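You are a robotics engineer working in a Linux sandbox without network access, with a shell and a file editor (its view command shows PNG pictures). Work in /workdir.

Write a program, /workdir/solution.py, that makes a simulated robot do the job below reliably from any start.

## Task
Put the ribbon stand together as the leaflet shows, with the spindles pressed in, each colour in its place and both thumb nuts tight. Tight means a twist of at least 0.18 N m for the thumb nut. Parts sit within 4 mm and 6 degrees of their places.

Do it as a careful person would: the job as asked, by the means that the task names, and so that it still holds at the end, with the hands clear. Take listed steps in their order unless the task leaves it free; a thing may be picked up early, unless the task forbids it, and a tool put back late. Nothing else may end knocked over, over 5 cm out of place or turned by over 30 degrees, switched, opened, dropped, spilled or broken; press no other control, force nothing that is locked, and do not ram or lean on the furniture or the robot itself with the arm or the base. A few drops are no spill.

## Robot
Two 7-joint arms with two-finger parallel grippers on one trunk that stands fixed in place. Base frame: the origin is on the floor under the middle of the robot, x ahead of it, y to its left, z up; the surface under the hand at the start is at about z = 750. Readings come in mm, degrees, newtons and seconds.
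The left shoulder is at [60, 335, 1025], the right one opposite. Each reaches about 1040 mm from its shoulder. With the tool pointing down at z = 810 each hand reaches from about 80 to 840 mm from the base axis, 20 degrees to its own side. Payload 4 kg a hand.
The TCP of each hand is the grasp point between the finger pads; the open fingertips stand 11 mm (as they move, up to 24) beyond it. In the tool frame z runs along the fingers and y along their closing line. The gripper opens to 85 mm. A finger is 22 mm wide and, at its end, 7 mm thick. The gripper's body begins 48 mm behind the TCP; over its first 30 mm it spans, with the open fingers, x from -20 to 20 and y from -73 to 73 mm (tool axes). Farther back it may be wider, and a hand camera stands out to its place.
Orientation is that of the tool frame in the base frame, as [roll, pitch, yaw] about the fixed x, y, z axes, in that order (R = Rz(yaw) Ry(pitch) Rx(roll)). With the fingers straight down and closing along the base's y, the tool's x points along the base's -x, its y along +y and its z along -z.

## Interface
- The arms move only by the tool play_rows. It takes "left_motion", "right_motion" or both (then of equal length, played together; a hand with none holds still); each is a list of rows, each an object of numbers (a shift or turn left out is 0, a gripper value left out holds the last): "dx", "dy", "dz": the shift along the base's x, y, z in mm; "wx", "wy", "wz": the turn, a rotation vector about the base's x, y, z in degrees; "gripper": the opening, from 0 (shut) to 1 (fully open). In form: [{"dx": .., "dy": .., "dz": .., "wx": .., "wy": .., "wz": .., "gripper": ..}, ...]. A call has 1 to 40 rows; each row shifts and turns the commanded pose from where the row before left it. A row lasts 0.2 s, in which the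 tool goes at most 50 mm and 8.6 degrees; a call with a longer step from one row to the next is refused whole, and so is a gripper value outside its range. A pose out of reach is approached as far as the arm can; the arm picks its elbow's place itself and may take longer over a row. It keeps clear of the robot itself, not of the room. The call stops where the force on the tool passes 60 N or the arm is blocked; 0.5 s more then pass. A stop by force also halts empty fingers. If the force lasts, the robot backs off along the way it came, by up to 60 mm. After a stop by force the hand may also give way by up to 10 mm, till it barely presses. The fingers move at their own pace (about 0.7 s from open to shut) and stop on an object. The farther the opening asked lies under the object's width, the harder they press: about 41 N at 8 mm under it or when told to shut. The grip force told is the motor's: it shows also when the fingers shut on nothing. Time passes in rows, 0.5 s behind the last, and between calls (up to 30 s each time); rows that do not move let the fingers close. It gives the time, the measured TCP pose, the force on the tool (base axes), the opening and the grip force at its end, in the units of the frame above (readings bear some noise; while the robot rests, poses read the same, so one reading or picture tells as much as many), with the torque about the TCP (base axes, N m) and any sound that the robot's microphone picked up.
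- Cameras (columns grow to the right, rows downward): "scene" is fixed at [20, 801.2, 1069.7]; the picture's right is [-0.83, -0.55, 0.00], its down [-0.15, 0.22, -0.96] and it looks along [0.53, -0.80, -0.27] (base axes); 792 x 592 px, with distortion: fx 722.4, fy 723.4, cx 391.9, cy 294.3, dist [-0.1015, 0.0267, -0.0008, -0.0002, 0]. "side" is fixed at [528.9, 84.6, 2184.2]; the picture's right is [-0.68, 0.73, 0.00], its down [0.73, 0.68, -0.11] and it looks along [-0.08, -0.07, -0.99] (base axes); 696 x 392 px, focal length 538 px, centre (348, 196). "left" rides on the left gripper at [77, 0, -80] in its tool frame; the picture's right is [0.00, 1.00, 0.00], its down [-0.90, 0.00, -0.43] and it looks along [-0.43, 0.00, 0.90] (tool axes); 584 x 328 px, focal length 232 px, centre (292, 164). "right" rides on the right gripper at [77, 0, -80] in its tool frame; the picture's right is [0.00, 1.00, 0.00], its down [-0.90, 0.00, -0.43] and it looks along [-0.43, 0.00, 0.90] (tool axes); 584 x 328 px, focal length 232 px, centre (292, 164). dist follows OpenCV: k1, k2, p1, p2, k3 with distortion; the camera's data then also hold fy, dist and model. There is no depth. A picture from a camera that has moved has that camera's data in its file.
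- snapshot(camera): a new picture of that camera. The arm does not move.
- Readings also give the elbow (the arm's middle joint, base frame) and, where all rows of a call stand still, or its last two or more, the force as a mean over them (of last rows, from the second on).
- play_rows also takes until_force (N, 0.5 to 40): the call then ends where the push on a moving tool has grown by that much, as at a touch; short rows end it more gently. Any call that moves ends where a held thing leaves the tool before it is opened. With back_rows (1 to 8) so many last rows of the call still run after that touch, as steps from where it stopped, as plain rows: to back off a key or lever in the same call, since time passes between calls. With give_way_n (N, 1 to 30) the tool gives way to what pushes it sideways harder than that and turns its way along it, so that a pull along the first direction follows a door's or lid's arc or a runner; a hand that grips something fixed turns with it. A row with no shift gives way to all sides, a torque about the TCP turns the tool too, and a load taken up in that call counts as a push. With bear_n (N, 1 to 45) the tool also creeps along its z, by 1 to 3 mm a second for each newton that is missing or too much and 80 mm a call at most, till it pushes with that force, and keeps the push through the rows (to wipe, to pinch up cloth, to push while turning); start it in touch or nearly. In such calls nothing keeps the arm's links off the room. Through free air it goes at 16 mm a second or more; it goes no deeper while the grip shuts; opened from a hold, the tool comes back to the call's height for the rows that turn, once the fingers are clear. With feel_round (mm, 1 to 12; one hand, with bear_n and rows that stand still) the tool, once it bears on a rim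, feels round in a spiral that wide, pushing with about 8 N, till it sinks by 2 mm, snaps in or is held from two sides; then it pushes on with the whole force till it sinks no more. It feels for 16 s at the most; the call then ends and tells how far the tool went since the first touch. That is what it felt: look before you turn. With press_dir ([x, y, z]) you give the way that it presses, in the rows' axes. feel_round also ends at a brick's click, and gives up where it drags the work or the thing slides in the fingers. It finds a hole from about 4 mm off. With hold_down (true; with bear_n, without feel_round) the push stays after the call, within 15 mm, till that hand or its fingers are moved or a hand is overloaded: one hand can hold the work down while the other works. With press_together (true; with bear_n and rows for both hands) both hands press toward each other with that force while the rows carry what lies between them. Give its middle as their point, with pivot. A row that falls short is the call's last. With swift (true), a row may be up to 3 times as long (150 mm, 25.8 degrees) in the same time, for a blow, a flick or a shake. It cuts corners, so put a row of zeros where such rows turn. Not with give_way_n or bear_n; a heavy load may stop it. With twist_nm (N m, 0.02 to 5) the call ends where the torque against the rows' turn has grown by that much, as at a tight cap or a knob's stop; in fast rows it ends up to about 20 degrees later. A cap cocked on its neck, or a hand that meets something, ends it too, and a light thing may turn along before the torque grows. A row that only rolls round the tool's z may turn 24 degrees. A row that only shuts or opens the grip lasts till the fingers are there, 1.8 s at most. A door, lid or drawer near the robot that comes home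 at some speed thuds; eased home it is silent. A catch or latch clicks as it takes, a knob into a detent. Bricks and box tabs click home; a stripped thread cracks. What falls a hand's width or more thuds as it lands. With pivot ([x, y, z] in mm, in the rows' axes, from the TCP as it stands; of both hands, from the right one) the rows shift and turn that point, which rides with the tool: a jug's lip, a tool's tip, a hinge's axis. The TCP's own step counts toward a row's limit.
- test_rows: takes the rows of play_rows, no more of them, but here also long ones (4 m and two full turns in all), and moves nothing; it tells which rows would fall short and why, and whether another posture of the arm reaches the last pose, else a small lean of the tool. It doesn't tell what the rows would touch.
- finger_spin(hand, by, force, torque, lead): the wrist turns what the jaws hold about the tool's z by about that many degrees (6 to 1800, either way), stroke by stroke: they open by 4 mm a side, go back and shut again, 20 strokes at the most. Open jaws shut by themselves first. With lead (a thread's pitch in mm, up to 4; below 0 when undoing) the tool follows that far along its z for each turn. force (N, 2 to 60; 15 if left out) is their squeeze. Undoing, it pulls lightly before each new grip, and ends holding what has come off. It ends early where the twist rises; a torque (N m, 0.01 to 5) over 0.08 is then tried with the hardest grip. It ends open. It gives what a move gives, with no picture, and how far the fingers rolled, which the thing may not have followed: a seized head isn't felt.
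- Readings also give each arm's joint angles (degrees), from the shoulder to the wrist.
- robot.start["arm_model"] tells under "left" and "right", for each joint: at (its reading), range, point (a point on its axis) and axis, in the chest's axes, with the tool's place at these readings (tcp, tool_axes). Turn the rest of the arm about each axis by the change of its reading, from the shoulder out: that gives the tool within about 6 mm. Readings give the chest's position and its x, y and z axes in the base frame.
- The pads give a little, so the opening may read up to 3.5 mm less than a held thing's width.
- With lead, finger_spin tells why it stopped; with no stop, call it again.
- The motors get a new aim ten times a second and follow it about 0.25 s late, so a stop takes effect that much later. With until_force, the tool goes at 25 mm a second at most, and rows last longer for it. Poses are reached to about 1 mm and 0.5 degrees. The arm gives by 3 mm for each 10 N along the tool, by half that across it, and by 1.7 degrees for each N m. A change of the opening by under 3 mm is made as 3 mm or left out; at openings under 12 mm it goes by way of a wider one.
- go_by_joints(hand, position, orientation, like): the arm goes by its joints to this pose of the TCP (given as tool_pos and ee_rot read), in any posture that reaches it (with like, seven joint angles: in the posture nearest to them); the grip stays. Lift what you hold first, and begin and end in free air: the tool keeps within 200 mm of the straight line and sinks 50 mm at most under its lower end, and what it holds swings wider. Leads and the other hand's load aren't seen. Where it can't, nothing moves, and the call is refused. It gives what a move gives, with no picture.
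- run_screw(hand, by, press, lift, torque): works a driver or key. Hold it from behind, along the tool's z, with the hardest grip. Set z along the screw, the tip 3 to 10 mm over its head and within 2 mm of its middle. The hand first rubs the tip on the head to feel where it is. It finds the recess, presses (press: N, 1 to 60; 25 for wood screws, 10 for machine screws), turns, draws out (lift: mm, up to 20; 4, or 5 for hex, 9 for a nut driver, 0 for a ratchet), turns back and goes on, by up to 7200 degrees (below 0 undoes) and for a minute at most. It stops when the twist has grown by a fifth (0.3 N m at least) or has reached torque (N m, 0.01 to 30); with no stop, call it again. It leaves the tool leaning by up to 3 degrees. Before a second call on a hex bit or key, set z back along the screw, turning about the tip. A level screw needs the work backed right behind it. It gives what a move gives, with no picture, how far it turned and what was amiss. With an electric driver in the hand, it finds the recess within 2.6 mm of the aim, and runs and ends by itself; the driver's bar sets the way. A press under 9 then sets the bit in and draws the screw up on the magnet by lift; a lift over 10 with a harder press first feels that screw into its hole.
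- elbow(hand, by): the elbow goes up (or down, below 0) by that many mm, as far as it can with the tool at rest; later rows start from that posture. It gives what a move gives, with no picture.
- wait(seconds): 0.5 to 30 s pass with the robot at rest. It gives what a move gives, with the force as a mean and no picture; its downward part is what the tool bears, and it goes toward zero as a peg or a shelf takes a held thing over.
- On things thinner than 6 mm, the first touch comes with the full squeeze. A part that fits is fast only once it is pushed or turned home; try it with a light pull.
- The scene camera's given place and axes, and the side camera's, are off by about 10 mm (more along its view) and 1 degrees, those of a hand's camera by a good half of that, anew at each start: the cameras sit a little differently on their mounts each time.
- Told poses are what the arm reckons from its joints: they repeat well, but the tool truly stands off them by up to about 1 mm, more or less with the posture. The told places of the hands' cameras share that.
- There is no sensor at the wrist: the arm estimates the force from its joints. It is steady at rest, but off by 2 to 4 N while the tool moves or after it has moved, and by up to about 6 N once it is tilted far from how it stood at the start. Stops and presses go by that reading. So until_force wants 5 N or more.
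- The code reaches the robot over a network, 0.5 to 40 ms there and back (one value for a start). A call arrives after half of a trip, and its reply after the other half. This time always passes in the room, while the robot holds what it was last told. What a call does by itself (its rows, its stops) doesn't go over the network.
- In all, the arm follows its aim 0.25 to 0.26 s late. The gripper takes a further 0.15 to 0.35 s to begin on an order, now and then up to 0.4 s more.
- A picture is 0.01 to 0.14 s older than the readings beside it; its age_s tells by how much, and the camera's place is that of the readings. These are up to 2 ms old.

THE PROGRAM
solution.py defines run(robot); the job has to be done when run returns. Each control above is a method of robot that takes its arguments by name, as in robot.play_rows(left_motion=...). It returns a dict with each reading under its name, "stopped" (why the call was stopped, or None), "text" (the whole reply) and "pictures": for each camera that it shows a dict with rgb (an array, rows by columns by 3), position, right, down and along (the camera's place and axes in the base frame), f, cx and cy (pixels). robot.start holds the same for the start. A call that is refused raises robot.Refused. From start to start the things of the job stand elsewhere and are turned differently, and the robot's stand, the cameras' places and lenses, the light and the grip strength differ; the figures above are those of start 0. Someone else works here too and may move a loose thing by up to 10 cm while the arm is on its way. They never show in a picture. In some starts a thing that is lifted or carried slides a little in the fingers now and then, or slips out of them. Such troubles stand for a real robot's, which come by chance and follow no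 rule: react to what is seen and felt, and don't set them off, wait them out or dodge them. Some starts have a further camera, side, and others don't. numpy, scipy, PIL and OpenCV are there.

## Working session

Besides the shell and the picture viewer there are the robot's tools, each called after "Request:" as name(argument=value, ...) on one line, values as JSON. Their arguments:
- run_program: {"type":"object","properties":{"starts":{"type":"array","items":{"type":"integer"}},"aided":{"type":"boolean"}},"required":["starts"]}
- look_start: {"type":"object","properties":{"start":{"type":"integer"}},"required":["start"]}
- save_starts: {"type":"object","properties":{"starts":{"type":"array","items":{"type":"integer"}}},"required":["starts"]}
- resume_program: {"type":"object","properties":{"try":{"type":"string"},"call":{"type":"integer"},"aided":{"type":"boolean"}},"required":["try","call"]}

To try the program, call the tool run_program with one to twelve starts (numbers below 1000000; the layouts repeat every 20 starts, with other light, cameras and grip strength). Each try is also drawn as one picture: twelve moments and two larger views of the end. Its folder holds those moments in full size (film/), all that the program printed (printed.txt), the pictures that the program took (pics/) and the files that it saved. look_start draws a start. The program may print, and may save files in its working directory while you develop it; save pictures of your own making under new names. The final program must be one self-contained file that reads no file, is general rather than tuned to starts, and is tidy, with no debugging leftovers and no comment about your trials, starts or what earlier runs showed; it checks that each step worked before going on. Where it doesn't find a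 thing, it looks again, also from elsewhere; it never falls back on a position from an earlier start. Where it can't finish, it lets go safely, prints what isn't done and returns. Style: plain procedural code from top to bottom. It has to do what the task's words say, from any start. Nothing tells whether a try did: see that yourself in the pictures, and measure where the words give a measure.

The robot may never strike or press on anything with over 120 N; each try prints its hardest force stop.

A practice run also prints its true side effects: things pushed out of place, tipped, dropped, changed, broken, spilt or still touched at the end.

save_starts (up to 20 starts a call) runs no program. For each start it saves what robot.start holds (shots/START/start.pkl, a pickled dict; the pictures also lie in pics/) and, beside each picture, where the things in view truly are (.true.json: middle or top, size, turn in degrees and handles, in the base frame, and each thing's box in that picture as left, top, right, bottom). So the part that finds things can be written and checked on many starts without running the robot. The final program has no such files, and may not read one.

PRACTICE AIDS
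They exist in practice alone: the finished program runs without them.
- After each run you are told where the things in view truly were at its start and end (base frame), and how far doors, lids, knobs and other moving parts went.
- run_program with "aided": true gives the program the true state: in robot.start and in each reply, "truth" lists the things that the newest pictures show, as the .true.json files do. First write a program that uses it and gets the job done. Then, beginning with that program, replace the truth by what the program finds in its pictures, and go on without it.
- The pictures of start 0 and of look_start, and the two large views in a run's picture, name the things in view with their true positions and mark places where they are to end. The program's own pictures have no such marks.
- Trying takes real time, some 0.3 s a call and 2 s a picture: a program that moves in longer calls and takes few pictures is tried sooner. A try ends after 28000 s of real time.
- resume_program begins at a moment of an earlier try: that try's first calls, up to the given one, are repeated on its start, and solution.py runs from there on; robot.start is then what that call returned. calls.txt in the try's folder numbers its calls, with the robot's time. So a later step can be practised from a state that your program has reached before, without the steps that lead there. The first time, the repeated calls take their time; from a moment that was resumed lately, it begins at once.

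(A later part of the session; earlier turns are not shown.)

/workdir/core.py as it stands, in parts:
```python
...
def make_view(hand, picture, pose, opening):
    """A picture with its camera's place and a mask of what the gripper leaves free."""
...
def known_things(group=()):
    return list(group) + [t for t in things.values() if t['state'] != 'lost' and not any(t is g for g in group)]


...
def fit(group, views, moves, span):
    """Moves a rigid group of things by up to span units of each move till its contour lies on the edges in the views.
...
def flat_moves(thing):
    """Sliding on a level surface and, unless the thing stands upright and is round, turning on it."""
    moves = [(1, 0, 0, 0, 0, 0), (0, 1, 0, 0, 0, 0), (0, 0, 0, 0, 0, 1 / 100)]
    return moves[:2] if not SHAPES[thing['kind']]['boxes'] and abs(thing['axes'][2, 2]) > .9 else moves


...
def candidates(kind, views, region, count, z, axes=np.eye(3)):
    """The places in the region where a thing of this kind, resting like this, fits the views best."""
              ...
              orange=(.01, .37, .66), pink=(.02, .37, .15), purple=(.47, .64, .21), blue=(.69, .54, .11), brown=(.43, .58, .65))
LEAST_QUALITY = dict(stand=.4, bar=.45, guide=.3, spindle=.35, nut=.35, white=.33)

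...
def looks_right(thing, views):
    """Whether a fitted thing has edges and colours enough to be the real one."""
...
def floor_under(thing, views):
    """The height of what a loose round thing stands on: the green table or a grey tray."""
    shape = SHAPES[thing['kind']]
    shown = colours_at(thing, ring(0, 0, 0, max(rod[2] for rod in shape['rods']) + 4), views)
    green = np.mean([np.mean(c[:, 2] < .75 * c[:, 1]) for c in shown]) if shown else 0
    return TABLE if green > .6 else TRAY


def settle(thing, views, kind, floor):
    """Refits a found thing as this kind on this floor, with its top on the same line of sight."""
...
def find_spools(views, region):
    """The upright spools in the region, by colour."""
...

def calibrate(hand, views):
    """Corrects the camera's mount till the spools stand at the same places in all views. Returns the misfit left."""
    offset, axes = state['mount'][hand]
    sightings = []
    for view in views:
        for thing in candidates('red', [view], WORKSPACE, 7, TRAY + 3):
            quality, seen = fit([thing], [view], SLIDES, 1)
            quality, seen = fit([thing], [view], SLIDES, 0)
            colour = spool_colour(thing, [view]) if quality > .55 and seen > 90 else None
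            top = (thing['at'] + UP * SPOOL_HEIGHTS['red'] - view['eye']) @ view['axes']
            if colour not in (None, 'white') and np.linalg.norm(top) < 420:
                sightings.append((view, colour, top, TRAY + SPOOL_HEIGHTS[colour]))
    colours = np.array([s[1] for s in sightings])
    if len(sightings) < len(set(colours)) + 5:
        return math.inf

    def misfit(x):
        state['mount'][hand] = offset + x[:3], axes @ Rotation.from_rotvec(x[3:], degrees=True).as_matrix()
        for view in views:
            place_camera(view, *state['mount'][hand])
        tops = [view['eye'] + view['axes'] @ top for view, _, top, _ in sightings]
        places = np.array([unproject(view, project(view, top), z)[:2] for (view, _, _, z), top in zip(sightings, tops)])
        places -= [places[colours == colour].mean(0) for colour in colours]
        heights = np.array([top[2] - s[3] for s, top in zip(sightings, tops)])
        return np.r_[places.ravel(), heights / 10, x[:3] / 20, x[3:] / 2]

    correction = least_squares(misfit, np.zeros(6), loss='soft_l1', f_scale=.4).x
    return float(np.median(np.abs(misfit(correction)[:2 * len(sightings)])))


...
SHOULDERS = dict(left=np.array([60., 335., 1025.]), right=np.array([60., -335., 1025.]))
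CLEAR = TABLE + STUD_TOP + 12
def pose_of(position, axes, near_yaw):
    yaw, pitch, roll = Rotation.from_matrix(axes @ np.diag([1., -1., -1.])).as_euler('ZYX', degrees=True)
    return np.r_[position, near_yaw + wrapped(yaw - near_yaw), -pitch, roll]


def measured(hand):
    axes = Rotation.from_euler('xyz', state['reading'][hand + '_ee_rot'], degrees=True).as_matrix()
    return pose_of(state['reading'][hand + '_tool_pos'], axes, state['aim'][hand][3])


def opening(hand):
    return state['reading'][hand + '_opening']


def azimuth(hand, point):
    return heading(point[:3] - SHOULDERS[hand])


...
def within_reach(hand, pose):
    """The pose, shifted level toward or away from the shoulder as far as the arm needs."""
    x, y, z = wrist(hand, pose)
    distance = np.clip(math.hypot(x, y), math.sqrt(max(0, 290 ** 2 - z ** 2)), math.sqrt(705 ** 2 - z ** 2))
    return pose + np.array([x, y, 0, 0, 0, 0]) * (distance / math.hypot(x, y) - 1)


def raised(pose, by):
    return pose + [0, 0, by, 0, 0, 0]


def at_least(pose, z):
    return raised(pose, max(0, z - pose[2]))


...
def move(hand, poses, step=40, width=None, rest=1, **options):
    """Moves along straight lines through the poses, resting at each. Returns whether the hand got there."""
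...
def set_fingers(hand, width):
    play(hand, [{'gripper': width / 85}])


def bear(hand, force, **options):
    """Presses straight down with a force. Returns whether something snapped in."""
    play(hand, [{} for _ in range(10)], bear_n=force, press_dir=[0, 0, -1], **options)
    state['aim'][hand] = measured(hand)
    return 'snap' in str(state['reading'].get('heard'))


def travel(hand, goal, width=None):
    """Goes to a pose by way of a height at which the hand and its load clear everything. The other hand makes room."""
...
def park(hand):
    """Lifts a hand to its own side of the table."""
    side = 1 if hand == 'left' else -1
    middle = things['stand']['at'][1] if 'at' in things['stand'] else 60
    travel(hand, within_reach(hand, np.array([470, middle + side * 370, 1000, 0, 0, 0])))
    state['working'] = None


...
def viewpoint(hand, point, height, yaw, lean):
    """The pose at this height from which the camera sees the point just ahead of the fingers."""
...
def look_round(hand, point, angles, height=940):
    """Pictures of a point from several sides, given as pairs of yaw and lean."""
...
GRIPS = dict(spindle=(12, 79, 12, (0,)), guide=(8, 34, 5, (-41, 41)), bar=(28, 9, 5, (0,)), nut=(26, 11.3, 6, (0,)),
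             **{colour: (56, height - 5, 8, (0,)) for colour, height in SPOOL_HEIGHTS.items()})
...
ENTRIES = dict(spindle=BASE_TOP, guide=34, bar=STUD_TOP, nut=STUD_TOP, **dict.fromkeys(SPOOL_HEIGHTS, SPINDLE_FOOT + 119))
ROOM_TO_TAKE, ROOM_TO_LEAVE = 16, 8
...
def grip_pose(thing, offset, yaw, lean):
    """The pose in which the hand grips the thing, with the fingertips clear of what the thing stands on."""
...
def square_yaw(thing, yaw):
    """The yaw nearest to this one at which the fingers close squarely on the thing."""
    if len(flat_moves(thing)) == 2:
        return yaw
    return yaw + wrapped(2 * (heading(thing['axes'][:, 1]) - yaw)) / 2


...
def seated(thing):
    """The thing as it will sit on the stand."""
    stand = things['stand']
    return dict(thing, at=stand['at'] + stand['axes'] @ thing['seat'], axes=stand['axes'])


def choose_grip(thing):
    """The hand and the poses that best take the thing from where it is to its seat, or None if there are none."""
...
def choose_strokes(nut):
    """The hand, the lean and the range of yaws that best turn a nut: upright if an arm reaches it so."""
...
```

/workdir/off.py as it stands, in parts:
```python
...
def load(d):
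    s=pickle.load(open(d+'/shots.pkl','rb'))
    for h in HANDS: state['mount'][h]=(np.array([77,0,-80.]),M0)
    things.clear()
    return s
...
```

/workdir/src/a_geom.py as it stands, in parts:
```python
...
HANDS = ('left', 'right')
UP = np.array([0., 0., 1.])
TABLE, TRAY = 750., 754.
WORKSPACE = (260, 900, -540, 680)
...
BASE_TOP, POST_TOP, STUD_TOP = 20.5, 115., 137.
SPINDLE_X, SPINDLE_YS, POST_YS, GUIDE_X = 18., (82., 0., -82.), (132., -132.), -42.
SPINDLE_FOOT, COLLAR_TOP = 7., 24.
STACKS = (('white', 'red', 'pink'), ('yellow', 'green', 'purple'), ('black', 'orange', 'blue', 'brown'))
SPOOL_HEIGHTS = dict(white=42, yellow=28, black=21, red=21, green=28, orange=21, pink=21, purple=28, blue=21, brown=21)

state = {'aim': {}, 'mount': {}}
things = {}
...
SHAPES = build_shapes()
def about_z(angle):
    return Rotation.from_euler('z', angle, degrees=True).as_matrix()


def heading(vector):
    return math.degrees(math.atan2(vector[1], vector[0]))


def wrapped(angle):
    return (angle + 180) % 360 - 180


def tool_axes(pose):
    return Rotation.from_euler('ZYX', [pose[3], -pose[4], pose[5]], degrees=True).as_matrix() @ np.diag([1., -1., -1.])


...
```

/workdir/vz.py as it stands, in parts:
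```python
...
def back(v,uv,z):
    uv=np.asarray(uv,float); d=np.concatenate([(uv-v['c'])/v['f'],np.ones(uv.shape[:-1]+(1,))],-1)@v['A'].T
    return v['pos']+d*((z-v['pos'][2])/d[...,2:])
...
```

```bash
cd /workdir && python3 - <<'E'
s=open('src/d_move.py').read()
s=s.replace("""    travel(hand, within_reach(hand, np.array([470, middle + side * 370, 1000, 0, 0, 0])))
""","""    travel(hand, np.array([280, side * 345, 1020, 0, 0, 0.]))
""").replace("""    middle = things['stand']['at'][1] if 'at' in things['stand'] else 60
""","").replace("Lifts a hand to its own side of the table.","Draws a hand back to its shoulder.")
open('src/d_move.py','w').write(s)
s=open('src/a_geom.py').read()
s=s.replace("state = {'aim': {}, 'mount': {}}","state = {'aim': {}, 'mount': {}, 'working': None}")
open('src/a_geom.py','w').write(s)
s=open('src/c_find.py').read()
s=s.replace("LEAST_QUALITY = dict(stand=.4, bar=.45, guide=.3, spindle=.35, nut=.35, white=.33)","LEAST_QUALITY = dict(stand=.4, bar=.45, guide=.5, spindle=.42, nut=.42, white=.35)")
s=s.replace("""def calibrate(hand, views):""","""def find(kind, views, region):
    \"\"\"The things of a kind in the region that aren't known yet, the likeliest first.\"\"\"
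    found = []
    for thing in candidates(kind, views, region, 2 if kind == 'stand' else 8, TABLE if kind in ('stand', 'bar') else TRAY):
        if kind == 'nut' and thing['quality'] > .25 and floor_under(thing, views) == TABLE:
            settle(thing, views, kind, TABLE)
        if looks_right(thing, views):
            found.append(thing)
    return sorted(found, key=lambda thing: -thing['quality'])


def around(point, reach):
    return (max(WORKSPACE[0], point[0] - reach), min(WORKSPACE[1], point[0] + reach),
            max(WORKSPACE[2], point[1] - reach), min(WORKSPACE[3], point[1] + reach))


def note(thing, found):
    thing.update(at=found['at'], axes=found['axes'], quality=found['quality'], state='loose')


def spot(thing, views, region):
    \"\"\"Finds a loose thing in the views: where it was last seen, or else in the region. Returns whether it did.\"\"\"
    thing['state'] = 'lost'
    if 'at' in thing:
        trial = dict(thing)
        trial['quality'], trial['seen'] = fit([trial], views, flat_moves(trial), 4)
        if looks_right(trial, views):
            note(thing, trial)
            return True
    if thing['kind'] in SPOOL_HEIGHTS:
        for colour, found in find_spools(views, region).items():
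            if things[colour]['state'] in ('loose', 'lost'):
                note(things[colour], found)
    else:
        for found in find(thing['kind'], views, region)[:1]:
            note(thing, found)
    return thing['state'] == 'loose'


def spot_stand(views):
    \"\"\"Finds the stand, with all that is on it, in the views. Returns whether it did.\"\"\"
    stand = things['stand']
    group = [stand] + [thing for thing in things.values() if thing['state'] == 'placed']
    moves = flat_moves(stand) + [(0, 0, .5, 0, 0, 0)]
    before = dict(at=np.r_[stand['at'][:2], TABLE], axes=stand['axes'])

    def set_stand(place):
        stand.update(at=place['at'], axes=place['axes'])
        for thing in group[1:]:
            thing.update(seated(thing))

    set_stand(before)
    quality, seen = fit(group, views, moves, 4)
    if quality > .42 and seen > 100:
        return True
    states = [thing['state'] for thing in group]
    for thing in group:
        thing['state'] = 'lost'
    places = candidates('stand', views, around(before['at'], 280), 3, TABLE)
    for thing, old in zip(group, states):
        thing['state'] = old
    fits = []
    for place in places:
        set_stand(place)
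        fits.append((*fit(group, views, moves, 3), dict(stand)))
    quality, seen, best = max(fits, key=lambda entry: entry[0] * (entry[1] > 100), default=(0, 0, None))
    found = quality > .42 and seen > 100
    set_stand(best if found else before)
    return found


def spot_in_hand(thing, view):
    \"\"\"Measures how a held thing sits between the fingers.\"\"\"
    tool = tool_axes(view['pose'])
    arm = thing['at'] - view['pose'][:3] - tool[:, 2] * 12
    size = max(40, np.linalg.norm(SHAPES[thing['kind']]['edges'][:, :3], axis=1).max())
    moves = [np.r_[tool[:, 0], 0, 0, 0], np.r_[tool[:, 2] * .6, 0, 0, 0], np.r_[np.cross(tool[:, 1], arm), tool[:, 1]] * .6 / size]
    before = dict(thing)
    fit([thing], [view], moves, 5)
    quality, seen = fit([thing], [view], moves + [np.r_[tool[:, 1] * .5, 0, 0, 0], np.r_[np.cross(UP, arm), UP] * .5 / size], 0)
    if quality < .35:
        thing.update(before)
        return False
    thing['grip'] = (thing['at'] - view['pose'][:3]) @ tool, tool.T @ thing['axes']
    return True


def calibrate(hand, views):""")
open('src/c_find.py','w').write(s)
E
cat > src/f_job.py <<'E'


# ---------------------------------------------------------------- the job

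def list_parts():
    """Enters the stand and, in the leaflet's order, each part with its seat on the stand."""
    seats = [(f'spindle {i + 1}', 'spindle', (SPINDLE_X, y, SPINDLE_FOOT)) for i, y in enumerate(SPINDLE_YS)]
    for level, (stack, y) in itertools.product(range(4), zip(STACKS, SPINDLE_YS)):
        below = sum(SPOOL_HEIGHTS[colour] for colour in stack[:level])
        seats += [(colour, colour, (SPINDLE_X, y, COLLAR_TOP + below)) for colour in stack[level:level + 1]]
    seats += [('guide', 'guide', (GUIDE_X, 0, BASE_TOP)), ('bar', 'bar', (SPINDLE_X, 0, POST_TOP))]
    seats += [(f'nut {i + 1}', 'nut', (SPINDLE_X, y, STUD_TOP - 4)) for i, y in enumerate(POST_YS)]
    things.clear()
    things['stand'] = dict(name='stand', kind='stand', state='lost')
    for name, kind, seat in seats:
        things[name] = dict(name=name, kind=kind, seat=np.array(seat), state='lost', failures=[], done=False)
    return list(things.values())[1:]


def take_readings(robot):
    """Notes where the hands and their cameras are at the start."""
    state.update(robot=robot, reading=robot.start, working=None)
    for hand in HANDS:
        arm = robot.start['arm_model'][hand]
        state['aim'][hand] = np.array([0, 0, 0, math.copysign(180, arm['at'][6] * arm['axis'][6][2]), 0, 0])
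        pose = state['aim'][hand] = measured(hand)
        picture, tool = robot.start['pictures'][hand], tool_axes(pose)
        axes = Rotation.from_matrix(np.array([picture['right'], picture['down'], picture['along']]).T).as_matrix()
        state['mount'][hand] = (picture['position'] - pose[:3]) @ tool, tool.T @ axes


def survey():
    """Looks over the table, calibrates both hand cameras on the spools, and finds the stand and the parts."""
    views, spools, regions = {}, {}, {}
    for hand, y in zip(HANDS, (320, -200)):
        move(hand, [np.array([520, y, 1020, 0, 25, 0.])], width=85)
        views[hand] = [look(hand)]
        spools.update(find_spools(views[hand], WORKSPACE))
    places = np.array([spool['at'] for spool in spools.values()]).reshape(-1, 3)
    for hand, side in zip(HANDS, (1, -1)):
        own = places[side * (places[:, 1] - places[:, 1].mean()) > 0] if len(places) > 5 else []
        if not len(own):
            return False
        middle, state['working'] = np.median(own, 0), None
        views[hand] += look_round(hand, middle + [20, 0, 20], [(-65, 25), (0, 0), (65, 25)], 930)
        if calibrate(hand, views[hand]) > .6:
            views[hand] = look_round(hand, middle + [20, 0, 20], [(75, 10), (30, 25), (-30, 0), (-75, 20)], 930)
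            if calibrate(hand, views[hand]) > 1:
                return False
        regions[hand] = (middle[0] - 120, middle[0] + 220, middle[1] - 190, middle[1] + 190)
    park('left')
    for name in ('stand', 'bar'):
        spot(things[name], views['left'] + views['right'], WORKSPACE)
    for hand in HANDS:
        for colour, found in find_spools(views[hand], regions[hand]).items():
            note(things[colour], found)
    for kind in ('guide', 'spindle', 'nut'):
        found = sorted((thing for hand in HANDS for thing in find(kind, views[hand], regions[hand])), key=lambda thing: -thing['quality'])
        for thing in (thing for thing in things.values() if thing['kind'] == kind):
            if found:
                note(thing, found[0])
                found = [other for other in found if np.linalg.norm(other['at'] - thing['at']) > 22]
    return all([search(thing) for thing in things.values() if thing['state'] == 'lost'])


def nearer_hand(point):
    return min(HANDS, key=lambda hand: np.linalg.norm(point - SHOULDERS[hand]))


def search(thing):
    """Looks for a thing from two sides: first about where it was last, then all over the table."""
    others = [other['at'] for other in known_things()]
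    x, y, _ = np.median(others, 0) if others else (500, 50, 0)
    places = [thing['at']] if 'at' in thing else []
    places += [np.array([x + dx, y + dy, TRAY]) for dy in (0, 300, -280) for dx in (-60, 90)]
    for place in places:
        hand, place = nearer_hand(place), np.r_[place[:2], TRAY + 20]
        views = look_round(hand, place, [(azimuth(hand, place) + turn, 15) for turn in (-40, 40)], 960)
        if spot(thing, views, around(place, 280 if SHAPES[thing['kind']]['boxes'] else 170)):
            return True
    return False


def holds(hand, thing):
    return -5 < opening(hand) - GRIPS[thing['kind']][0] < 3


def take(thing, plan):
    """Picks a thing up, looking at it twice on the way down. Leaves it held, or else loose or lost."""
    hand, width = plan['hand'], GRIPS[thing['kind']][0]
    planned, top = thing['at'], thing['at'][2] + max(SHAPES[thing['kind']]['edges'][:, 2])
    middle = np.r_[planned[:2], (planned[2] + top) / 2]
    travel(hand, viewpoint(hand, middle, CLEAR + 35, *plan['take'][3:5]), width=width + ROOM_TO_TAKE + 20)
    for near in (False, True):
        if not spot(thing, [look(hand)], around(planned, 260 if SHAPES[thing['kind']]['boxes'] else 160)):
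            return
        pose = grip_pose(thing, plan['offset'], square_yaw(thing, plan['take'][3]), plan['lean'])
        if np.abs(pose - plan['take']).max() > 6:
            return
        if near:
            move(hand, [at_least(pose, top + 36)], width=width + ROOM_TO_TAKE)
            move(hand, [pose], step=5, until_force=8)
        else:
            move(hand, [at_least(pose, CLEAR + 30), at_least(pose, top + 42)], step=22, width=width + ROOM_TO_TAKE)
    short = measured(hand)[2] - pose[2]
    if 1.5 < short < 5:
        move(hand, [raised(state['aim'][hand], 1.5)])
    if short < 5 and np.abs(measured(hand) - pose)[[0, 1, 3]].max() < 3:
        set_fingers(hand, 0)
        if holds(hand, thing):
            now = measured(hand)
            tool = tool_axes(now)
            centred = ((thing['at'] - now[:3]) @ tool) * [1, 0, 1]
            turn = about_z(now[3] - square_yaw(thing, now[3]))
            thing.update(state='held', hand=hand, grip=(centred, tool.T @ turn @ thing['axes']), origin=pose)
            move(hand, [raised(pose, 22)], step=8)
            return
        set_fingers(hand, width + ROOM_TO_TAKE)
    thing['failures'].append((hand, plan['take']))
    move(hand, [at_least(state['aim'][hand], CLEAR + 30)], step=20)


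def seat_pose(thing, near):
    """The pose, turned like the given one, in which the held thing sits on its seat."""
    offset, axes = thing['grip']
    tool, stand = tool_axes(near), things['stand']
    upright = Rotation.align_vectors([UP], [tool @ axes[:, 2]])[0].as_matrix()
    tool = upright @ tool
    if SHAPES[thing['kind']]['boxes']:
        tool = about_z(wrapped(2 * (heading(stand['axes'][:, 0]) - heading(tool @ axes[:, 0]))) / 2) @ tool
    return pose_of(seated(thing)['at'] - tool @ offset, tool, near[3])


def line_up(thing, plan, height):
    """Measures the held thing against the stand in one picture and brings it over its seat, its foot at this height.

    Returns the pose that seats it, or None if the stand isn't seen."""
    hand = plan['hand']
    view = look(hand)
    spot_in_hand(thing, view)
    if not spot_stand([view]):
        return None
    pose = seat_pose(thing, plan['leave'])
    lift = height - thing['seat'][2]
    move(hand, [at_least(raised(pose, lift), state['aim'][hand][2]), raised(pose, lift)], step=20)
    return pose


def lower(hand, pose, force):
    """Goes down to a pose, or till something stays in the way. Returns how far above the pose the hand ends."""
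    for _ in range(3):
        before = measured(hand)[2]
        if move(hand, [pose], step=5, until_force=force) or abs(measured(hand)[2] - before) < 1.5 or measured(hand)[2] - pose[2] < 2:
            break
        stopped_at = measured(hand)[2]
        move(hand, [raised(state['aim'][hand], 3)])
        move(hand, [at_least(pose, stopped_at - 4)], step=2, until_force=force)
        if measured(hand)[2] > stopped_at - 1.5:
            break
    return measured(hand)[2] - pose[2]


def insert(thing, plan, pose):
    """Lowers the held thing into its seat, feeling for the hole if it lands beside it. Returns whether it is in."""
    hand, kind = plan['hand'], thing['kind']
    depth = ENTRIES[kind] - thing['seat'][2]
    goal = raised(pose, plan['drop'] or -.5)
    enough = depth - min(10, max(2.2, depth * .4))
    lower(hand, goal, 7)
    if measured(hand)[2] - pose[2] > enough and holds(hand, thing):
        thing['snapped'] = bear(hand, 20 if kind == 'spindle' else 9, feel_round=4 if kind == 'spindle' else 3)
        if kind != 'spindle' and measured(hand)[2] > goal[2] + 2 and measured(hand)[2] - pose[2] < enough:
            lower(hand, np.r_[state['aim'][hand][:2], goal[2], state['aim'][hand][3:]], 7)
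    if measured(hand)[2] - pose[2] > enough or not holds(hand, thing):
        return False
    if kind == 'spindle' and not thing.get('snapped'):
        thing['snapped'] = bear(hand, 22) or bear(hand, 30)
    return True


def place(thing, plan):
    """Carries the held thing to its seat and lets go of it there. Leaves it placed, or else still held or lost."""
    hand, entry = plan['hand'], ENTRIES[thing['kind']]
    travel(hand, raised(seat_pose(thing, plan['leave']), CLEAR - TABLE - thing['seat'][2]))
    pose = None
    for height in (entry + 12, entry + 4)[thing['kind'] in SPOOL_HEIGHTS:]:
        pose = line_up(thing, plan, height) if holds(hand, thing) else None
        if pose is None:
            break
    if pose is not None and holds(hand, thing) and insert(thing, plan, pose):
        set_fingers(hand, GRIPS[thing['kind']][0] + ROOM_TO_LEAVE)
        thing.update(seated(thing), state='placed')
    elif not holds(hand, thing):
        thing['state'] = 'lost'
    else:
        thing['failures'].append((hand, plan['leave']))
    move(hand, [at_least(state['aim'][hand], CLEAR + 30)], step=20)


def seen_seated(thing, hand):
    """Looks whether a thing sits on its seat."""
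    yaw = state['aim'][hand][3]
    for turn in (0, 50):
        yaw += turn * np.sign(azimuth(hand, thing['at']) - yaw)
        views = look_round(hand, thing['at'] + 20 * UP, [(yaw, state['aim'][hand][4])], CLEAR + 45)
        if spot_stand(views):
            trial, thing['state'] = dict(thing), 'lost'
            trial['quality'], trial['seen'] = fit([trial], views, flat_moves(trial), 1)
            thing['state'] = 'placed'
            if looks_right(trial, views) and np.linalg.norm(trial['at'] - thing['at']) < 3:
                return True
    return False


def turn_leaning(nut, hand, lean, first, last):
    """Screws a nut down with a leaning hand, stroke by stroke, till the pads slip on it. Returns whether they did."""
    yaws = np.linspace(first, last, math.ceil((first - last) / 7.5) + 1)
    twists = []
    for turned in np.arange(0, 3300, first - last):
        nut['at'][2] = things['stand']['at'][2] + max(POST_TOP + 12, nut['seat'][2] - turned / 360)
        stroke = [grip_pose(nut, 0, yaw, lean) for yaw in yaws]
        move(hand, stroke[:1] if turned == 0 else stroke[::-1], step=8, rest=0)
        set_fingers(hand, 0)
        if not holds(hand, nut):
            break
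        move(hand, stroke, rest=0)
        held = state['reading'][hand + '_torque'][2]
        set_fingers(hand, GRIPS['nut'][0] + 10)
        twists.append(held - state['reading'][hand + '_torque'][2])
        if turned > 2300 and np.mean(twists[-3:]) > .2:
            return True
    return False


def spin_upright(nut, hand):
    """Screws a nut down with an upright hand till the twist says that it is tight. Returns whether it did."""
    for _ in range(5):
        state['reading'] = state['robot'].finger_spin(hand=hand, by=900, torque=.25, lead=1, force=25)
        state['aim'][hand][3] = azimuth(hand, nut['at'])
        state['aim'][hand] = measured(hand)
        if state['reading']['stopped']:
            break
    return 'twist' in str(state['reading']['stopped'])


def tighten(nut):
    """Screws a nut that sits on its stud down tight. Returns whether it is."""
    strokes = choose_strokes(nut)
    if not strokes:
        return False
    lean, hand, first, last = strokes
    yaw = first if lean else (first + last) / 2
    travel(hand, raised(grip_pose(nut, 0, yaw, lean), 35), width=GRIPS['nut'][0] + ROOM_TO_TAKE)
    if not spot_stand([look(hand)]):
        return False
    pose = grip_pose(nut, 0, yaw, lean)
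    move(hand, [raised(pose, 15)])
    tight = lower(hand, pose, 8) < 3 and (turn_leaning(nut, hand, lean, first, last) if lean else spin_upright(nut, hand))
    set_fingers(hand, GRIPS['nut'][0] + ROOM_TO_TAKE)
    move(hand, [at_least(state['aim'][hand], CLEAR + 40)], step=20)
    if tight:
        nut['seat'][2] = POST_TOP + 12
        nut.update(seated(nut))
    return tight


def fit_part(thing):
    """Brings one part from wherever it is to its seat. Returns whether it is there."""
    plan = None
    for _ in range(10):
        if thing['state'] == 'lost' and not search(thing):
            return False
        if thing['state'] == 'loose':
            plan = choose_grip(thing)
            if plan is None:
                return False
            take(thing, plan)
        if thing['state'] == 'held':
            place(thing, plan)
        if thing['state'] == 'placed':
            if not seen_seated(thing, plan['hand']):
                thing['state'] = 'lost'
            elif thing['kind'] != 'nut' or tighten(thing):
                return True
    return False


def let_go():
    """Sets down what is still held where it was taken, and draws the working hand back."""
    for thing in things.values():
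        if thing['state'] == 'held':
            hand = thing['hand']
            travel(hand, raised(thing['origin'], 25))
            lower(hand, thing['origin'], 7)
            set_fingers(hand, GRIPS[thing['kind']][0] + ROOM_TO_TAKE)
            thing['state'] = 'loose'
    if state['working']:
        park(state['working'])


def run(robot):
    parts = list_parts()
    take_readings(robot)
    if survey():
        for part in parts:
            part['done'] = fit_part(part)
            if not part['done']:
                break
    let_go()
    undone = [part['name'] for part in parts if not part['done']]
    print('Not done: ' + ', '.join(undone) if undone else 'The ribbon stand is put together.')
E
cat > src/z_dev.py <<'E'


# ---- development logging (not part of the final program)
import pickle as _pickle, time as _time, traceback as _tb, copy as _copy
np.set_printoptions(precision=1, suppress=True, linewidth=200)
_L, _S = [], []
def _log(*a):
    _L.append(f"{state['reading']['clock']:7.1f} " + ' '.join(map(str, a)))
def _wrap(name, before=None, after=None):
    f = globals()[name]
    def g(*a, **k):
        if before: before(*a, **k)
        r = f(*a, **k)
        if after: after(r, *a, **k)
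        return r
    globals()[name] = g
def _extra():
    r = state['reading']
    return ' '.join(l for l in r['text'].split('\n') if not l.startswith(('clock', 'left_', 'right_', 'chest', 'left joints', 'right joints')))[:200]
def _moved(r, hand, poses, **k):
    rd = state['reading']
    _log('  move', hand[0], poses[-1], 'err', measured(hand) - poses[-1], 'F', rd[hand + '_ft_force'], 'o', opening(hand), 'el', np.round(rd[hand + '_elbow']).astype(int), k.get('until_force', ''), _extra())
_wrap('move', after=_moved)
_wrap('set_fingers', after=lambda r, h, w: _log('  fingers', h[0], w, '->', opening(h), 'Tz', state['reading'][h + '_torque'][2], _extra()))
_wrap('bear', after=lambda r, h, f, **k: _log('  bear', h[0], f, k, r, measured(h), _extra()))
def _truth(thing):
    key = {'stand': 'base', 'bar': 'top bar'}.get(thing['kind'], thing['kind'])
    ts = [t for t in state.get('truth') or [] if key in t['name']]
    if not ts or 'at' not in thing: return ''
    h = {'stand': 137, 'spindle': 119, 'bar': 12, 'guide': 40}.get(thing['kind']) or SPOOL_HEIGHTS.get(thing['kind'], 14)
    c = thing['at'] + thing['axes'][:, 2] * h / 2
    t = min(ts, key=lambda t: np.linalg.norm(c - t['centre']))
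    return f"vs truth {c - t['centre']} tilt {t.get('tilt')}"
def _look(hand):
    r = state['robot'].snapshot(camera=hand)
    p = r['pictures'][hand]
    state['truth'] = r.get('truth')
    _S.append(dict(p, cam=hand, truth=r.get('truth'), pose=measured(hand), opening=opening(hand), things=_copy.deepcopy(things), mount=dict(state['mount']), clock=state['reading']['clock'], tag=_tb.extract_stack()[-2].name))
    _log('  look', len(_S) - 1, hand[0], _S[-1]['tag'])
    return make_view(hand, p, measured(hand), opening(hand))
look = _look
_Q = [None]
_wrap('fit', after=lambda r, *a: _Q.__setitem__(0, f'q{r[0]:.2f} n{r[1]}'))
def _tilt(t): return round(math.degrees(math.acos(min(1, t['axes'][2, 2]))), 1)
_wrap('spot', after=lambda r, t, *a: _log(' spot', t['name'], r, t.get('at'), f"q{t.get('quality', 0):.2f}", _Q[0], _truth(t)))
_wrap('spot_stand', after=lambda r, v: _log(' stand', r, things['stand']['at'], round(heading(things['stand']['axes'][:, 0]), 2), _Q[0], _truth(things['stand'])))
_G = [None]
_wrap('spot_in_hand', before=lambda t, v: _G.__setitem__(0, t['at']), after=lambda r, t, v: _log(' inhand', t['name'], r, 'shift', (t['at'] - _G[0]) @ tool_axes(v['pose']), 'tilt', _tilt(t), _Q[0], _truth(t)))
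_wrap('calibrate', after=lambda r, h, v: _log(' calibrate', h, round(r, 2), state['mount'][h][0]))
_wrap('choose_grip', after=lambda r, t: _log('PLAN', t['name'], r))
_wrap('survey', after=lambda r: _log('SURVEY', r, [(t['name'], t['at'].round(), round(t['quality'], 2)) for t in things.values() if 'at' in t]))
_wrap('search', before=lambda t: _log('SEARCH', t['name']))
_wrap('take', after=lambda r, t, p: _log('TAKE', t['name'], t['state']))
_wrap('place', after=lambda r, t, p: _log('PLACE', t['name'], t['state'], t.get('snapped', '')))
_wrap('seen_seated', after=lambda r, t, h: _log('SEATED', t['name'], r, _Q[0], _truth(t)))
_wrap('spin_upright', after=lambda r, t, h: _log(' spin', r, measured(h), _extra()))
_wrap('tighten', after=lambda r, t: _log('TIGHT', t['name'], r))
_run = run
def run(robot):
    try:
        _run(robot)
    except BaseException:
        _L.append(_tb.format_exc()); print(_tb.format_exc()[-600:])
    open('log.txt', 'w').write('\n'.join(_L) + '\n')
    _pickle.dump(_S, open('shots.pkl', 'wb'))
    print('clock', state['reading']['clock'], 'pictures', len(_S))
E
cat > build.sh <<'E'
#!/bin/bash
cd /workdir; cat src/[a-y]_*.py > core.py
if [ "$1" = dev ]; then cat core.py src/z_dev.py > solution.py; fi
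if [ "$1" = final ]; then cp core.py solution.py; fi
E
./build.sh dev; python3 -c "
import solution,pickle,numpy as np
class R: start=pickle.load(open('shots/3/start.pkl','rb'))
print(len(solution.list_parts())); solution.take_readings(R); print(solution.state['mount'],solution.state['aim'])
import scipy; print(scipy.__version__)"
```

```text
17
{'left': (array([ 76.9,  -0.1, -79.9]), array([[ 0. , -0.9, -0.4],
       [ 1. ,  0. ,  0. ],
       [-0. , -0.4,  0.9]])), 'right': (array([ 77.7,   0.5, -79.8]), array([[ 0. , -0.9, -0.4],
       [ 1. ,  0. ,  0. ],
       [ 0. , -0.4,  0.9]]))} {'left': array([ 513.2,  177.3, 1008.6, -180.1,   -0. ,    0.1]), 'right': array([ 460.4, -289.2, 1055.6,  179.8,    0. ,   -0.1])}
1.16.1
```

Request:
run_program(starts=[40,41,51], aided=true)

```text
start 40: the program ran to its end; ended at 359 s after 188 calls; force stops 0; side effects: none; picture: runs/012_start40/film.png
truly, at the start (base frame, mm): ribbon stand base middle [515.0, 0.0, 818.0], turned -90.0 degrees; white ribbon spool middle [462.0, 359.0, 775.0], turned -90.0 degrees; red ribbon spool middle [380.0, -403.0, 764.0], turned -90.0 degrees; pink ribbon spool middle [380.0, 403.0, 764.0], turned -90.0 degrees; yellow ribbon spool middle [484.0, -402.0, 768.0], turned 109.0 degrees; green ribbon spool middle [380.0, 227.0, 768.0], turned -90.0 degrees; purple ribbon spool middle [380.0, -227.0, 768.0], turned -90.0 degrees; black ribbon spool middle [380.0, 315.0, 764.0], turned -90.0 degrees; orange ribbon spool middle [462.0, -271.0, 764.0], turned -90.0 degrees; blue ribbon spool middle [380.0, -315.0, 764.0], turned -90.0 degrees; brown ribbon spool middle [462.0, 271.0, 764.0], turned -90.0 degrees; ribbon guide middle [538.0, -315.0, 774.0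], turned -90.0 degrees; top bar middle [362.0, -10.0, 756.0], turned -92.0 degrees; spindle middle [530.0, 405.0, 813.0], turned -90.0 degrees; spindle middle [530.0, 350.0, 813.0], turned -90.0 degrees; spindle middle [530.0, 295.0, 813.0], turned -90.0 degrees
truly, at the end (base frame, mm): ribbon stand base middle [515.0, 0.0, 818.0], turned -90.0 degrees; white ribbon spool middle [462.0, 359.0, 775.0], turned -90.0 degrees; red ribbon spool middle [380.0, -403.0, 764.0], turned -90.0 degrees; pink ribbon spool middle [380.0, 403.0, 764.0], turned -90.0 degrees; yellow ribbon spool middle [484.0, -402.0, 768.0], turned 109.0 degrees; green ribbon spool middle [380.0, 227.0, 768.0], turned -90.0 degrees; purple ribbon spool middle [380.0, -227.0, 768.0], turned -90.0 degrees; black ribbon spool middle [380.0, 315.0, 764.0], turned -90.0 degrees; orange ribbon spool middle [462.0, -271.0, 764.0], turned -90.0 degrees; blue ribbon spool middle [380.0, -315.0, 764.0], turned -90.0 degrees; brown ribbon spool middle [462.0, 271.0, 764.0], turned -90.0 degrees; ribbon guide middle [538.0, -315.0, 774.0], turned -90.0 degrees; top bar middle [362.0, -10.0, 756.0], turned -92.0 degrees; spindle middle [533.0, 82.0, 817.0], turned -93.0 degrees; spindle middle [530.0, 350.0, 813.0], turned -90.0 degrees; spindle middle [531.0, 295.0, 813.0], turned -96.0 degrees
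Not done: spindle 2, spindle 3, white, yellow, black, red, green, orange, pink, purple, blue, brown, guide, bar, nut 1, nut 2
clock 359.5 pictures 37

start 41: the program ran to its end; ended at 283 s after 140 calls; force stops 0; side effects: none; picture: runs/012_start41/film.png
truly, at the start (base frame, mm): ribbon stand base middle [562.0, 48.0, 818.0], turned -164.0 degrees; white ribbon spool middle [462.0, 409.0, 775.0], turned -90.0 degrees; red ribbon spool middle [375.0, -345.0, 764.0], turned -90.0 degrees; pink ribbon spool middle [380.0, 453.0, 764.0], turned -90.0 degrees; yellow ribbon spool middle [457.0, -300.0, 768.0], turned -90.0 degrees; green ribbon spool middle [380.0, 277.0, 768.0], turned -90.0 degrees; purple ribbon spool middle [374.0, -169.0, 768.0], turned -90.0 degrees; black ribbon spool middle [380.0, 365.0, 764.0], turned -90.0 degrees; orange ribbon spool middle [456.0, -212.0, 764.0], turned -90.0 degrees; blue ribbon spool middle [375.0, -257.0, 764.0], turned -90.0 degrees; brown ribbon spool middle [462.0, 321.0, 764.0], turned -90.0 degrees; ribbon guide middle [533.0, -256.0, 774.0], turned -90.0 degrees; top bar middle [375.0, 50.0, 756.0], turned -90.0 degrees; spindle middle [530.0, 455.0, 813.0], turned -90.0 degrees; spindle middle [530.0, 400.0, 813.0], turned -90.0 degrees; spindle middle [530.0, 345.0, 813.0], turned -90.0 degrees
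truly, at the end (base frame, mm): ribbon stand base middle [562.0, 48.0, 818.0], turned -164.0 degrees; white ribbon spool middle [462.0, 409.0, 775.0], turned -90.0 degrees; red ribbon spool middle [375.0, -345.0, 764.0], turned -90.0 degrees; pink ribbon spool middle [380.0, 453.0, 764.0], turned -90.0 degrees; yellow ribbon spool middle [457.0, -300.0, 768.0], turned -90.0 degrees; green ribbon spool middle [380.0, 277.0, 768.0], turned -90.0 degrees; purple ribbon spool middle [374.0, -169.0, 768.0], turned -90.0 degrees; black ribbon spool middle [380.0, 365.0, 764.0], turned -90.0 degrees; orange ribbon spool middle [456.0, -212.0, 764.0], turned -90.0 degrees; blue ribbon spool middle [375.0, -257.0, 764.0], turned -90.0 degrees; brown ribbon spool middle [462.0, 321.0, 764.0], turned -90.0 degrees; ribbon guide middle [533.0, -256.0, 774.0], turned -90.0 degrees; top bar middle [375.0, 50.0, 756.0], turned -90.0 degrees; spindle middle [486.0, 8.0, 780.0], turned -104.0 degrees; spindle middle [646.0, 54.0, 817.0], turned -89.0 degrees; spindle middle [567.0, 31.0, 817.0], turned -90.0 degrees
Not done: spindle 3, white, yellow, black, red, green, orange, pink, purple, blue, brown, guide, bar, nut 1, nut 2
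clock 282.8 pictures 42

start 51: the program ran to its end; ended at 317 s after 152 calls; force stops 0; side effects: none; picture: runs/012_start51/film.png
truly, at the start (base frame, mm): ribbon stand base middle [678.0, 13.0, 818.0], turned -177.0 degrees; white ribbon spool middle [562.0, 359.0, 775.0], turned -90.0 degrees; red ribbon spool middle [480.0, -403.0, 764.0], turned -90.0 degrees; pink ribbon spool middle [480.0, 403.0, 764.0], turned -90.0 degrees; yellow ribbon spool middle [562.0, -359.0, 768.0], turned -90.0 degrees; green ribbon spool middle [480.0, 227.0, 768.0], turned -90.0 degrees; purple ribbon spool middle [480.0, -227.0, 768.0], turned -90.0 degrees; black ribbon spool middle [480.0, 315.0, 764.0], turned -90.0 degrees; orange ribbon spool middle [562.0, -271.0, 764.0], turned -90.0 degrees; blue ribbon spool middle [480.0, -315.0, 764.0], turned -90.0 degrees; brown ribbon spool middle [562.0, 271.0, 764.0], turned -90.0 degrees; ribbon guide middle [638.0, -315.0, 774.0], turned -90.0 degrees; top bar middle [461.0, 5.0, 756.0], turned -91.0 degrees; spindle middle [630.0, 405.0, 813.0], turned -90.0 degrees; spindle middle [630.0, 350.0, 813.0], turned -90.0 degrees; spindle middle [630.0, 295.0, 813.0], turned -90.0 degrees
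truly, at the end (base frame, mm): ribbon stand base middle [678.0, 13.0, 818.0], turned -177.0 degrees; white ribbon spool middle [562.0, 359.0, 775.0], turned -90.0 degrees; red ribbon spool middle [480.0, -403.0, 764.0], turned -90.0 degrees; pink ribbon spool middle [480.0, 403.0, 764.0], turned -90.0 degrees; yellow ribbon spool middle [562.0, -359.0, 768.0], turned -90.0 degrees; green ribbon spool middle [480.0, 227.0, 768.0], turned -90.0 degrees; purple ribbon spool middle [480.0, -227.0, 768.0], turned -90.0 degrees; black ribbon spool middle [480.0, 315.0, 764.0], turned -90.0 degrees; orange ribbon spool middle [562.0, -271.0, 764.0], turned -90.0 degrees; blue ribbon spool middle [480.0, -315.0, 764.0], turned -90.0 degrees; brown ribbon spool middle [562.0, 271.0, 764.0], turned -90.0 degrees; ribbon guide middle [638.0, -315.0, 774.0], turned -90.0 degrees; top bar middle [461.0, 5.0, 756.0], turned -91.0 degrees; spindle middle [630.0, 405.0, 813.0], turned -90.0 degrees; spindle middle [630.0, 350.0, 813.0], turned -90.0 degrees; spindle middle [630.0, 295.0, 813.0], turned -90.0 degrees
Not done: spindle 1, spindle 2, spindle 3, white, yellow, black, red, green, orange, pink, purple, blue, brown, guide, bar, nut 1, nut 2
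clock 316.6 pictures 30
```

```bash
cd /workdir
cut -c1-230 runs/012_start40/log.txt | head -75
```

```text
    5.4   move l [ 520.  320. 1020.    0.   25.    0.] err [ 0.2 -0.4  1.8  0.  -0.1 -0.2] F [-0.3, -0.7, 0.0] o 85.3 el [ 109  337 1443]  
    5.4   look 0 l survey
   11.0   move r [ 520. -200. 1020.    0.   25.    0.] err [ 1.5  0.  -0.5  0.   0.3 -0.1] F [-0.3, -0.4, -0.6] o 85.3 el [ 134 -320 1439]  
   11.0   look 1 r survey
   14.4   move l [372.1 379.7 930.  -65.   25.    0. ] err [-0.5 -0.8 -0.3  0.   0.1  0.2] F [0.5, 0.6, -2.0] o 85.3 el [ 107  420 1433]  
   14.4   look 2 l look_round
   17.5   move l [397.4 313.6 930.    0.    0.    0. ] err [ 0.   0.3 -0.3  0.1 -0.1  0.1] F [1.0, 0.7, 0.7] o 85.3 el [ 153  334 1435]  
   17.5   look 3 l look_round
   20.6   move l [371.7 247.3 930.   65.   25.    0. ] err [-0.7 -0.9 -0.5  0.   0.1 -0.2] F [2.6, 0.6, -0.2] o 85.3 el [ 120  238 1431]  
   20.6   look 4 l look_round
   20.6  calibrate left 0.22 [ 68.6  -2.3 -78.7]
   23.9   move r [ 411.8 -237.4  930.   -65.    25.     0. ] err [ 0.  -0.  -0.9 -0.2 -0.2 -0.1] F [2.5, -0.7, 0.5] o 85.3 el [ 163 -243 1423]  
   23.9   look 5 r look_round
   26.8   move r [ 437.2 -300.3  930.     0.     0.     0. ] err [ 0.2 -0.5 -1.2 -0.2 -0.   0.1] F [0.8, 0.6, 0.5] o 85.3 el [ 193 -375 1422]  
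   26.8   look 6 r look_round
   29.5   move r [ 408.5 -365.3  930.    65.    25.     0. ] err [-0.5 -0.5  0.1  0.1 -0.2 -0.2] F [0.8, 0.4, 0.2] o 85.3 el [  97 -546 1384]  
   29.5   look 7 r look_round
   29.5  calibrate right 0.08 [ 71.7  -5.2 -77.2]
   33.1   move r [ 280. -345. 1020.    0.    0.    0.] err [-0.5  0.4 -0.4  0.  -0.   0.2] F [2.5, 0.2, -0.4] o 85.3 el [  68 -121 1390]  
   35.8   move l [ 280.  345. 1020.    0.    0.    0.] err [-0.7  0.2  0.3 -0.1  0.2  0. ] F [1.0, 0.8, -0.6] o 85.3 el [   7  479 1415]  
   35.8  spot stand True [515.3  -0.  750. ] q0.73 q0.39 n956 vs truth [ 0.3 -0.   0.5] tilt 0
   35.8  spot bar True [362.9  -9.6 750. ] q0.73 q0.38 n795 vs truth [0.9 0.4 0. ] tilt 0
   35.8 SURVEY True [('stand', array([515.,  -0., 750.]), 0.73), ('spindle 1', array([529., 406., 754.]), 0.64), ('spindle 2', array([529., 296., 754.]), 0.6), ('spindle 3', array([534., 149., 754.]), 0.42), ('white', array([462.,
   35.8 PLAN spindle 1 {'hand': 'left', 'offset': 0, 'lean': 0, 'take': array([529.4, 406. , 845.2, -23.4,   0. ,   0. ]), 'leave': array([533.4,  82. , 848.2, -36.1,   0. ,   0. ]), 'drop': np.float64(0.0), 'cost': np.float64(0.1
   46.9   move l [521.  406.5 934.  -23.4   0.    0. ] err [ 0.2  0.  -0.3 -0.2 -0.2  0.1] F [0.3, 0.2, -0.3] o 48.2 el [ 253  539 1335]  
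   46.9   look 8 l take
   46.9  spot spindle 1 True [530.9 405.  754. ] q0.65 q0.65 n76 vs truth [ 0.9 -0.   0.5] tilt 0
   48.3   move l [530.9 405.  911.  -23.4   0.    0. ] err [-0.   0.1 -0.6 -0.2 -0.2  0.1] F [0.6, -1.4, 0.6] o 28.4 el [ 269  543 1322]  
   48.3   look 9 l take
   48.3  spot spindle 1 True [530.9 405.  754. ] q0.60 q0.60 n78 vs truth [0.9 0.  0.5] tilt 0
   49.3   move l [530.9 405.  905.  -23.4   0.    0. ] err [-0.7 -0.1 -0.1  0.3  0.2  0. ] F [0.1, -0.1, 1.5] o 28.4 el [ 268  545 1321]  
   52.4   move l [530.9 405.  845.2 -23.4   0.    0. ] err [ 0.3 -0.3  0.2  0.2  0.1  0. ] F [1.6, 1.4, 0.5] o 28.4 el [ 292  552 1297] 8 
   53.5   fingers l 0 -> 11.9 Tz 0.11 
   54.8   move l [530.9 405.  867.2 -23.4   0.    0. ] err [ 0.  -0.3 -0.1  0.2  0.1  0. ] F [0.3, 0.2, -0.1] o 11.9 el [ 283  550 1306]  
   54.8 TAKE spindle 1 held
   56.5   move l [530.9 404.9 990.6 -23.3   0.    0. ] err [-0.1 -0.3  0.1  0.1 -0.   0. ] F [0.5, -0.5, 0.7] o 11.9 el [ 244  525 1350]  
   59.9   move l [533.7  81.7 990.5 -36.1   0.1   0. ] err [ 0.2  0.2 -0.2 -0.1 -0.2 -0.1] F [-0.8, -0.2, -1.4] o 11.9 el [ 358  341 1322]  
   59.9   look 10 l line_up
   59.9  inhand spindle 1 True shift [ 0.3 -0.2 -0.8] tilt 0.6 q0.53 n29 vs truth [ 2.1 -0.   1.1] tilt 0
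   59.9  stand True [515.7   1.1 749.3] 0.1 q0.83 n289 vs truth [ 0.7  1.1 -0.2] tilt 0
   62.4   move l [533.   83.2 872.5 -36.1   0.5  -0. ] err [-0.4 -0.  -0.7 -0.1 -0.1 -0.1] F [0.4, -0.6, -1.3] o 11.9 el [ 391  346 1285]  
   62.4   look 11 l line_up
   62.4  inhand spindle 1 True shift [ 1.4 -0.2  0.1] tilt 0.7 q0.60 n31 vs truth [ 1.6 -1.1  0.5] tilt 0
   62.4  stand True [515.    0.5 749.4] 0.1 q0.90 n167 vs truth [ 0.   0.5 -0.1] tilt 0
   63.8   move l [532.2  82.6 864.8 -36.1  -0.3  -0. ] err [-0.8  0.   0.3 -0.1  0.2 -0.1] F [1.3, -0.5, -0.8] o 11.9 el [ 394  345 1281]  
   64.9   move l [532.2  82.6 846.8 -36.1  -0.3  -0. ] err [ 0.5 -0.4 15.5 -0.1  0.2 -0.1] F [1.4, -0.3, 1.5] o 11.9 el [ 396  344 1278] 7 stopped in row 3 (left hand): the force on the tool changed by as much as was asked; the co
   65.8   move l [532.7  82.2 865.3 -36.2  -0.1  -0.1] err [-0.6  0.2  0.2  0.   0.   0. ] F [1.3, 0.5, -0.8] o 11.9 el [ 395  344 1280]  
   67.5   move l [532.2  82.6 858.3 -36.1  -0.3  -0. ] err [-0.4 -0.2  3.8 -0.1 -0.2 -0.1] F [1.6, -0.5, -0.1] o 11.9 el [ 397  343 1277] 7 stopped in row 5 (left hand): the force on the tool changed by as much as was asked; the c
   84.8   bear l 20 {'feel_round': 4} False [532.1  82.3 860.6 -35.3  -0.4  -0. ] the left tool went since the first touch: [0.0, -0.1, -1.6]
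   86.3   move l [532.1  82.3 929.  -35.3  -0.4  -0. ] err [-1.4  0.  -5.  -1.  -0.3  0. ] F [1.5, -0.2, -2.2] o 11.5 el [ 382  348 1296]  
   86.3 PLACE spindle 1 held False
   87.7   move l [530.7  82.3 989.8 -36.3  -0.7   0. ] err [ 0.1  0.2  0.5  0.1  0.  -0. ] F [0.6, -0.7, -1.0] o 11.5 el [ 362  343 1318]  
   89.4   move l [532.2  82.6 989.3 -36.1  -0.3  -0. ] err [-0.3  0.6 -0.4 -0.1  0.1  0. ] F [-0.8, 0.9, -1.2] o 11.5 el [ 362  345 1318]  
   89.4   look 12 l line_up
   89.4  inhand spindle 1 True shift [-0.8 -0.1 -2.7] tilt 0.9 q0.51 n27 vs truth [0.4 0.1 1.3] tilt 1
   89.4  stand True [515.4   1.1 749.2] 0.17 q0.80 n283 vs truth [ 0.4  1.1 -0.3] tilt 0
   91.9   move l [534.   82.  869.8 -36.1  -1.1  -0. ] err [ 0.  -0.  -0.4 -0.2  0.2 -0.1] F [1.8, 0.3, 1.2] o 11.5 el [ 399  345 1274]  
   91.9   look 13 l line_up
   91.9  inhand spindle 1 True shift [ 0.7 -0.1  1.1] tilt 0.2 q0.55 n29 vs truth [ 1.2 -0.5  0.7] tilt 1
   91.9  stand True [515.    0.5 749.7] 0.09 q0.91 n164 vs truth [0.  0.5 0.2] tilt 0
   93.3   move l [532.6  82.1 863.4 -36.1  -0.7  -0. ] err [-0.2 -0.4 -0.1 -0.2 -0.2 -0.1] F [0.1, 1.5, 0.8] o 11.5 el [ 401  345 1272]  
   94.5   move l [532.6  82.1 845.4 -36.1  -0.7  -0. ] err [-0.  -0.5 15.3 -0.2 -0.2 -0.1] F [1.0, 0.6, 1.1] o 11.5 el [ 402  345 1270] 7 stopped in row 3 (left hand): the force on the tool changed by as much as was asked; the com
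   95.4   move l [532.6  81.6 863.7 -36.3  -0.9  -0.1] err [ 0.2  0.  -0.5  0.   0.   0. ] F [0.4, -0.1, 0.4] o 11.5 el [ 401  345 1271]  
   97.2   move l [532.6  82.1 856.7 -36.1  -0.7  -0. ] err [-0.1  0.8  3.8 -0.2  0.3  0. ] F [1.3, 0.4, 0.5] o 11.5 el [ 401  348 1271] 7 stopped in row 5 (left hand): the force on the tool changed by as much as was asked; the com
  109.8   bear l 20 {'feel_round': 4} False [537.7  81.  847.3 -36.1  -0.5  -1.3] the left tool went since the first touch: [5.3, -1.9, -13.2] stopped in row 10 (left hand): it sank and bears again, or is held from two sides; the 
  112.3   bear l 22 {} False [538.8  79.4 840.4 -36.3  -0.1  -1. ] 
  114.8   bear l 30 {} True [538.4  78.7 826.3 -36.2   0.1  -0.9] heard: snap
  116.8   fingers l 20 -> 19.4 Tz 0.09 
  118.7   move l [538.4  78.7 929.  -36.2   0.1  -0.9] err [ -0.8   2.1 -16.1   0.   -0.3  -0.3] F [0.7, -0.7, -1.0] o 19.4 el [ 392  355 1282]  
  118.7 PLACE spindle 1 placed True
  119.7   move l [537.6  80.8 927.  -36.2  -0.2  -1.2] err [ 0.9 -0.1  0.4  0.   0.   0. ] F [0.0, 0.0, -0.3] o 19.4 el [ 389  354 1287]  
  121.3   move l [536.2  76.4 944.  -36.2  -0.2   0. ] err [-0.1 -0.2 -0.2  0.2 -0.1 -0.1] F [1.5, 0.5, 1.1] o 85.3 el [ 383  346 1294]  
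  121.3   look 14 l look_round
  121.3  stand True [515.2   0.5 749.1] 0.13 q0.77 n361 vs truth [ 0.2  0.5 -0.4] tilt 0
  121.3 SEATED spindle 1 True q0.70 n78 vs truth [ 0.   0.6 -1.4] tilt 0
```

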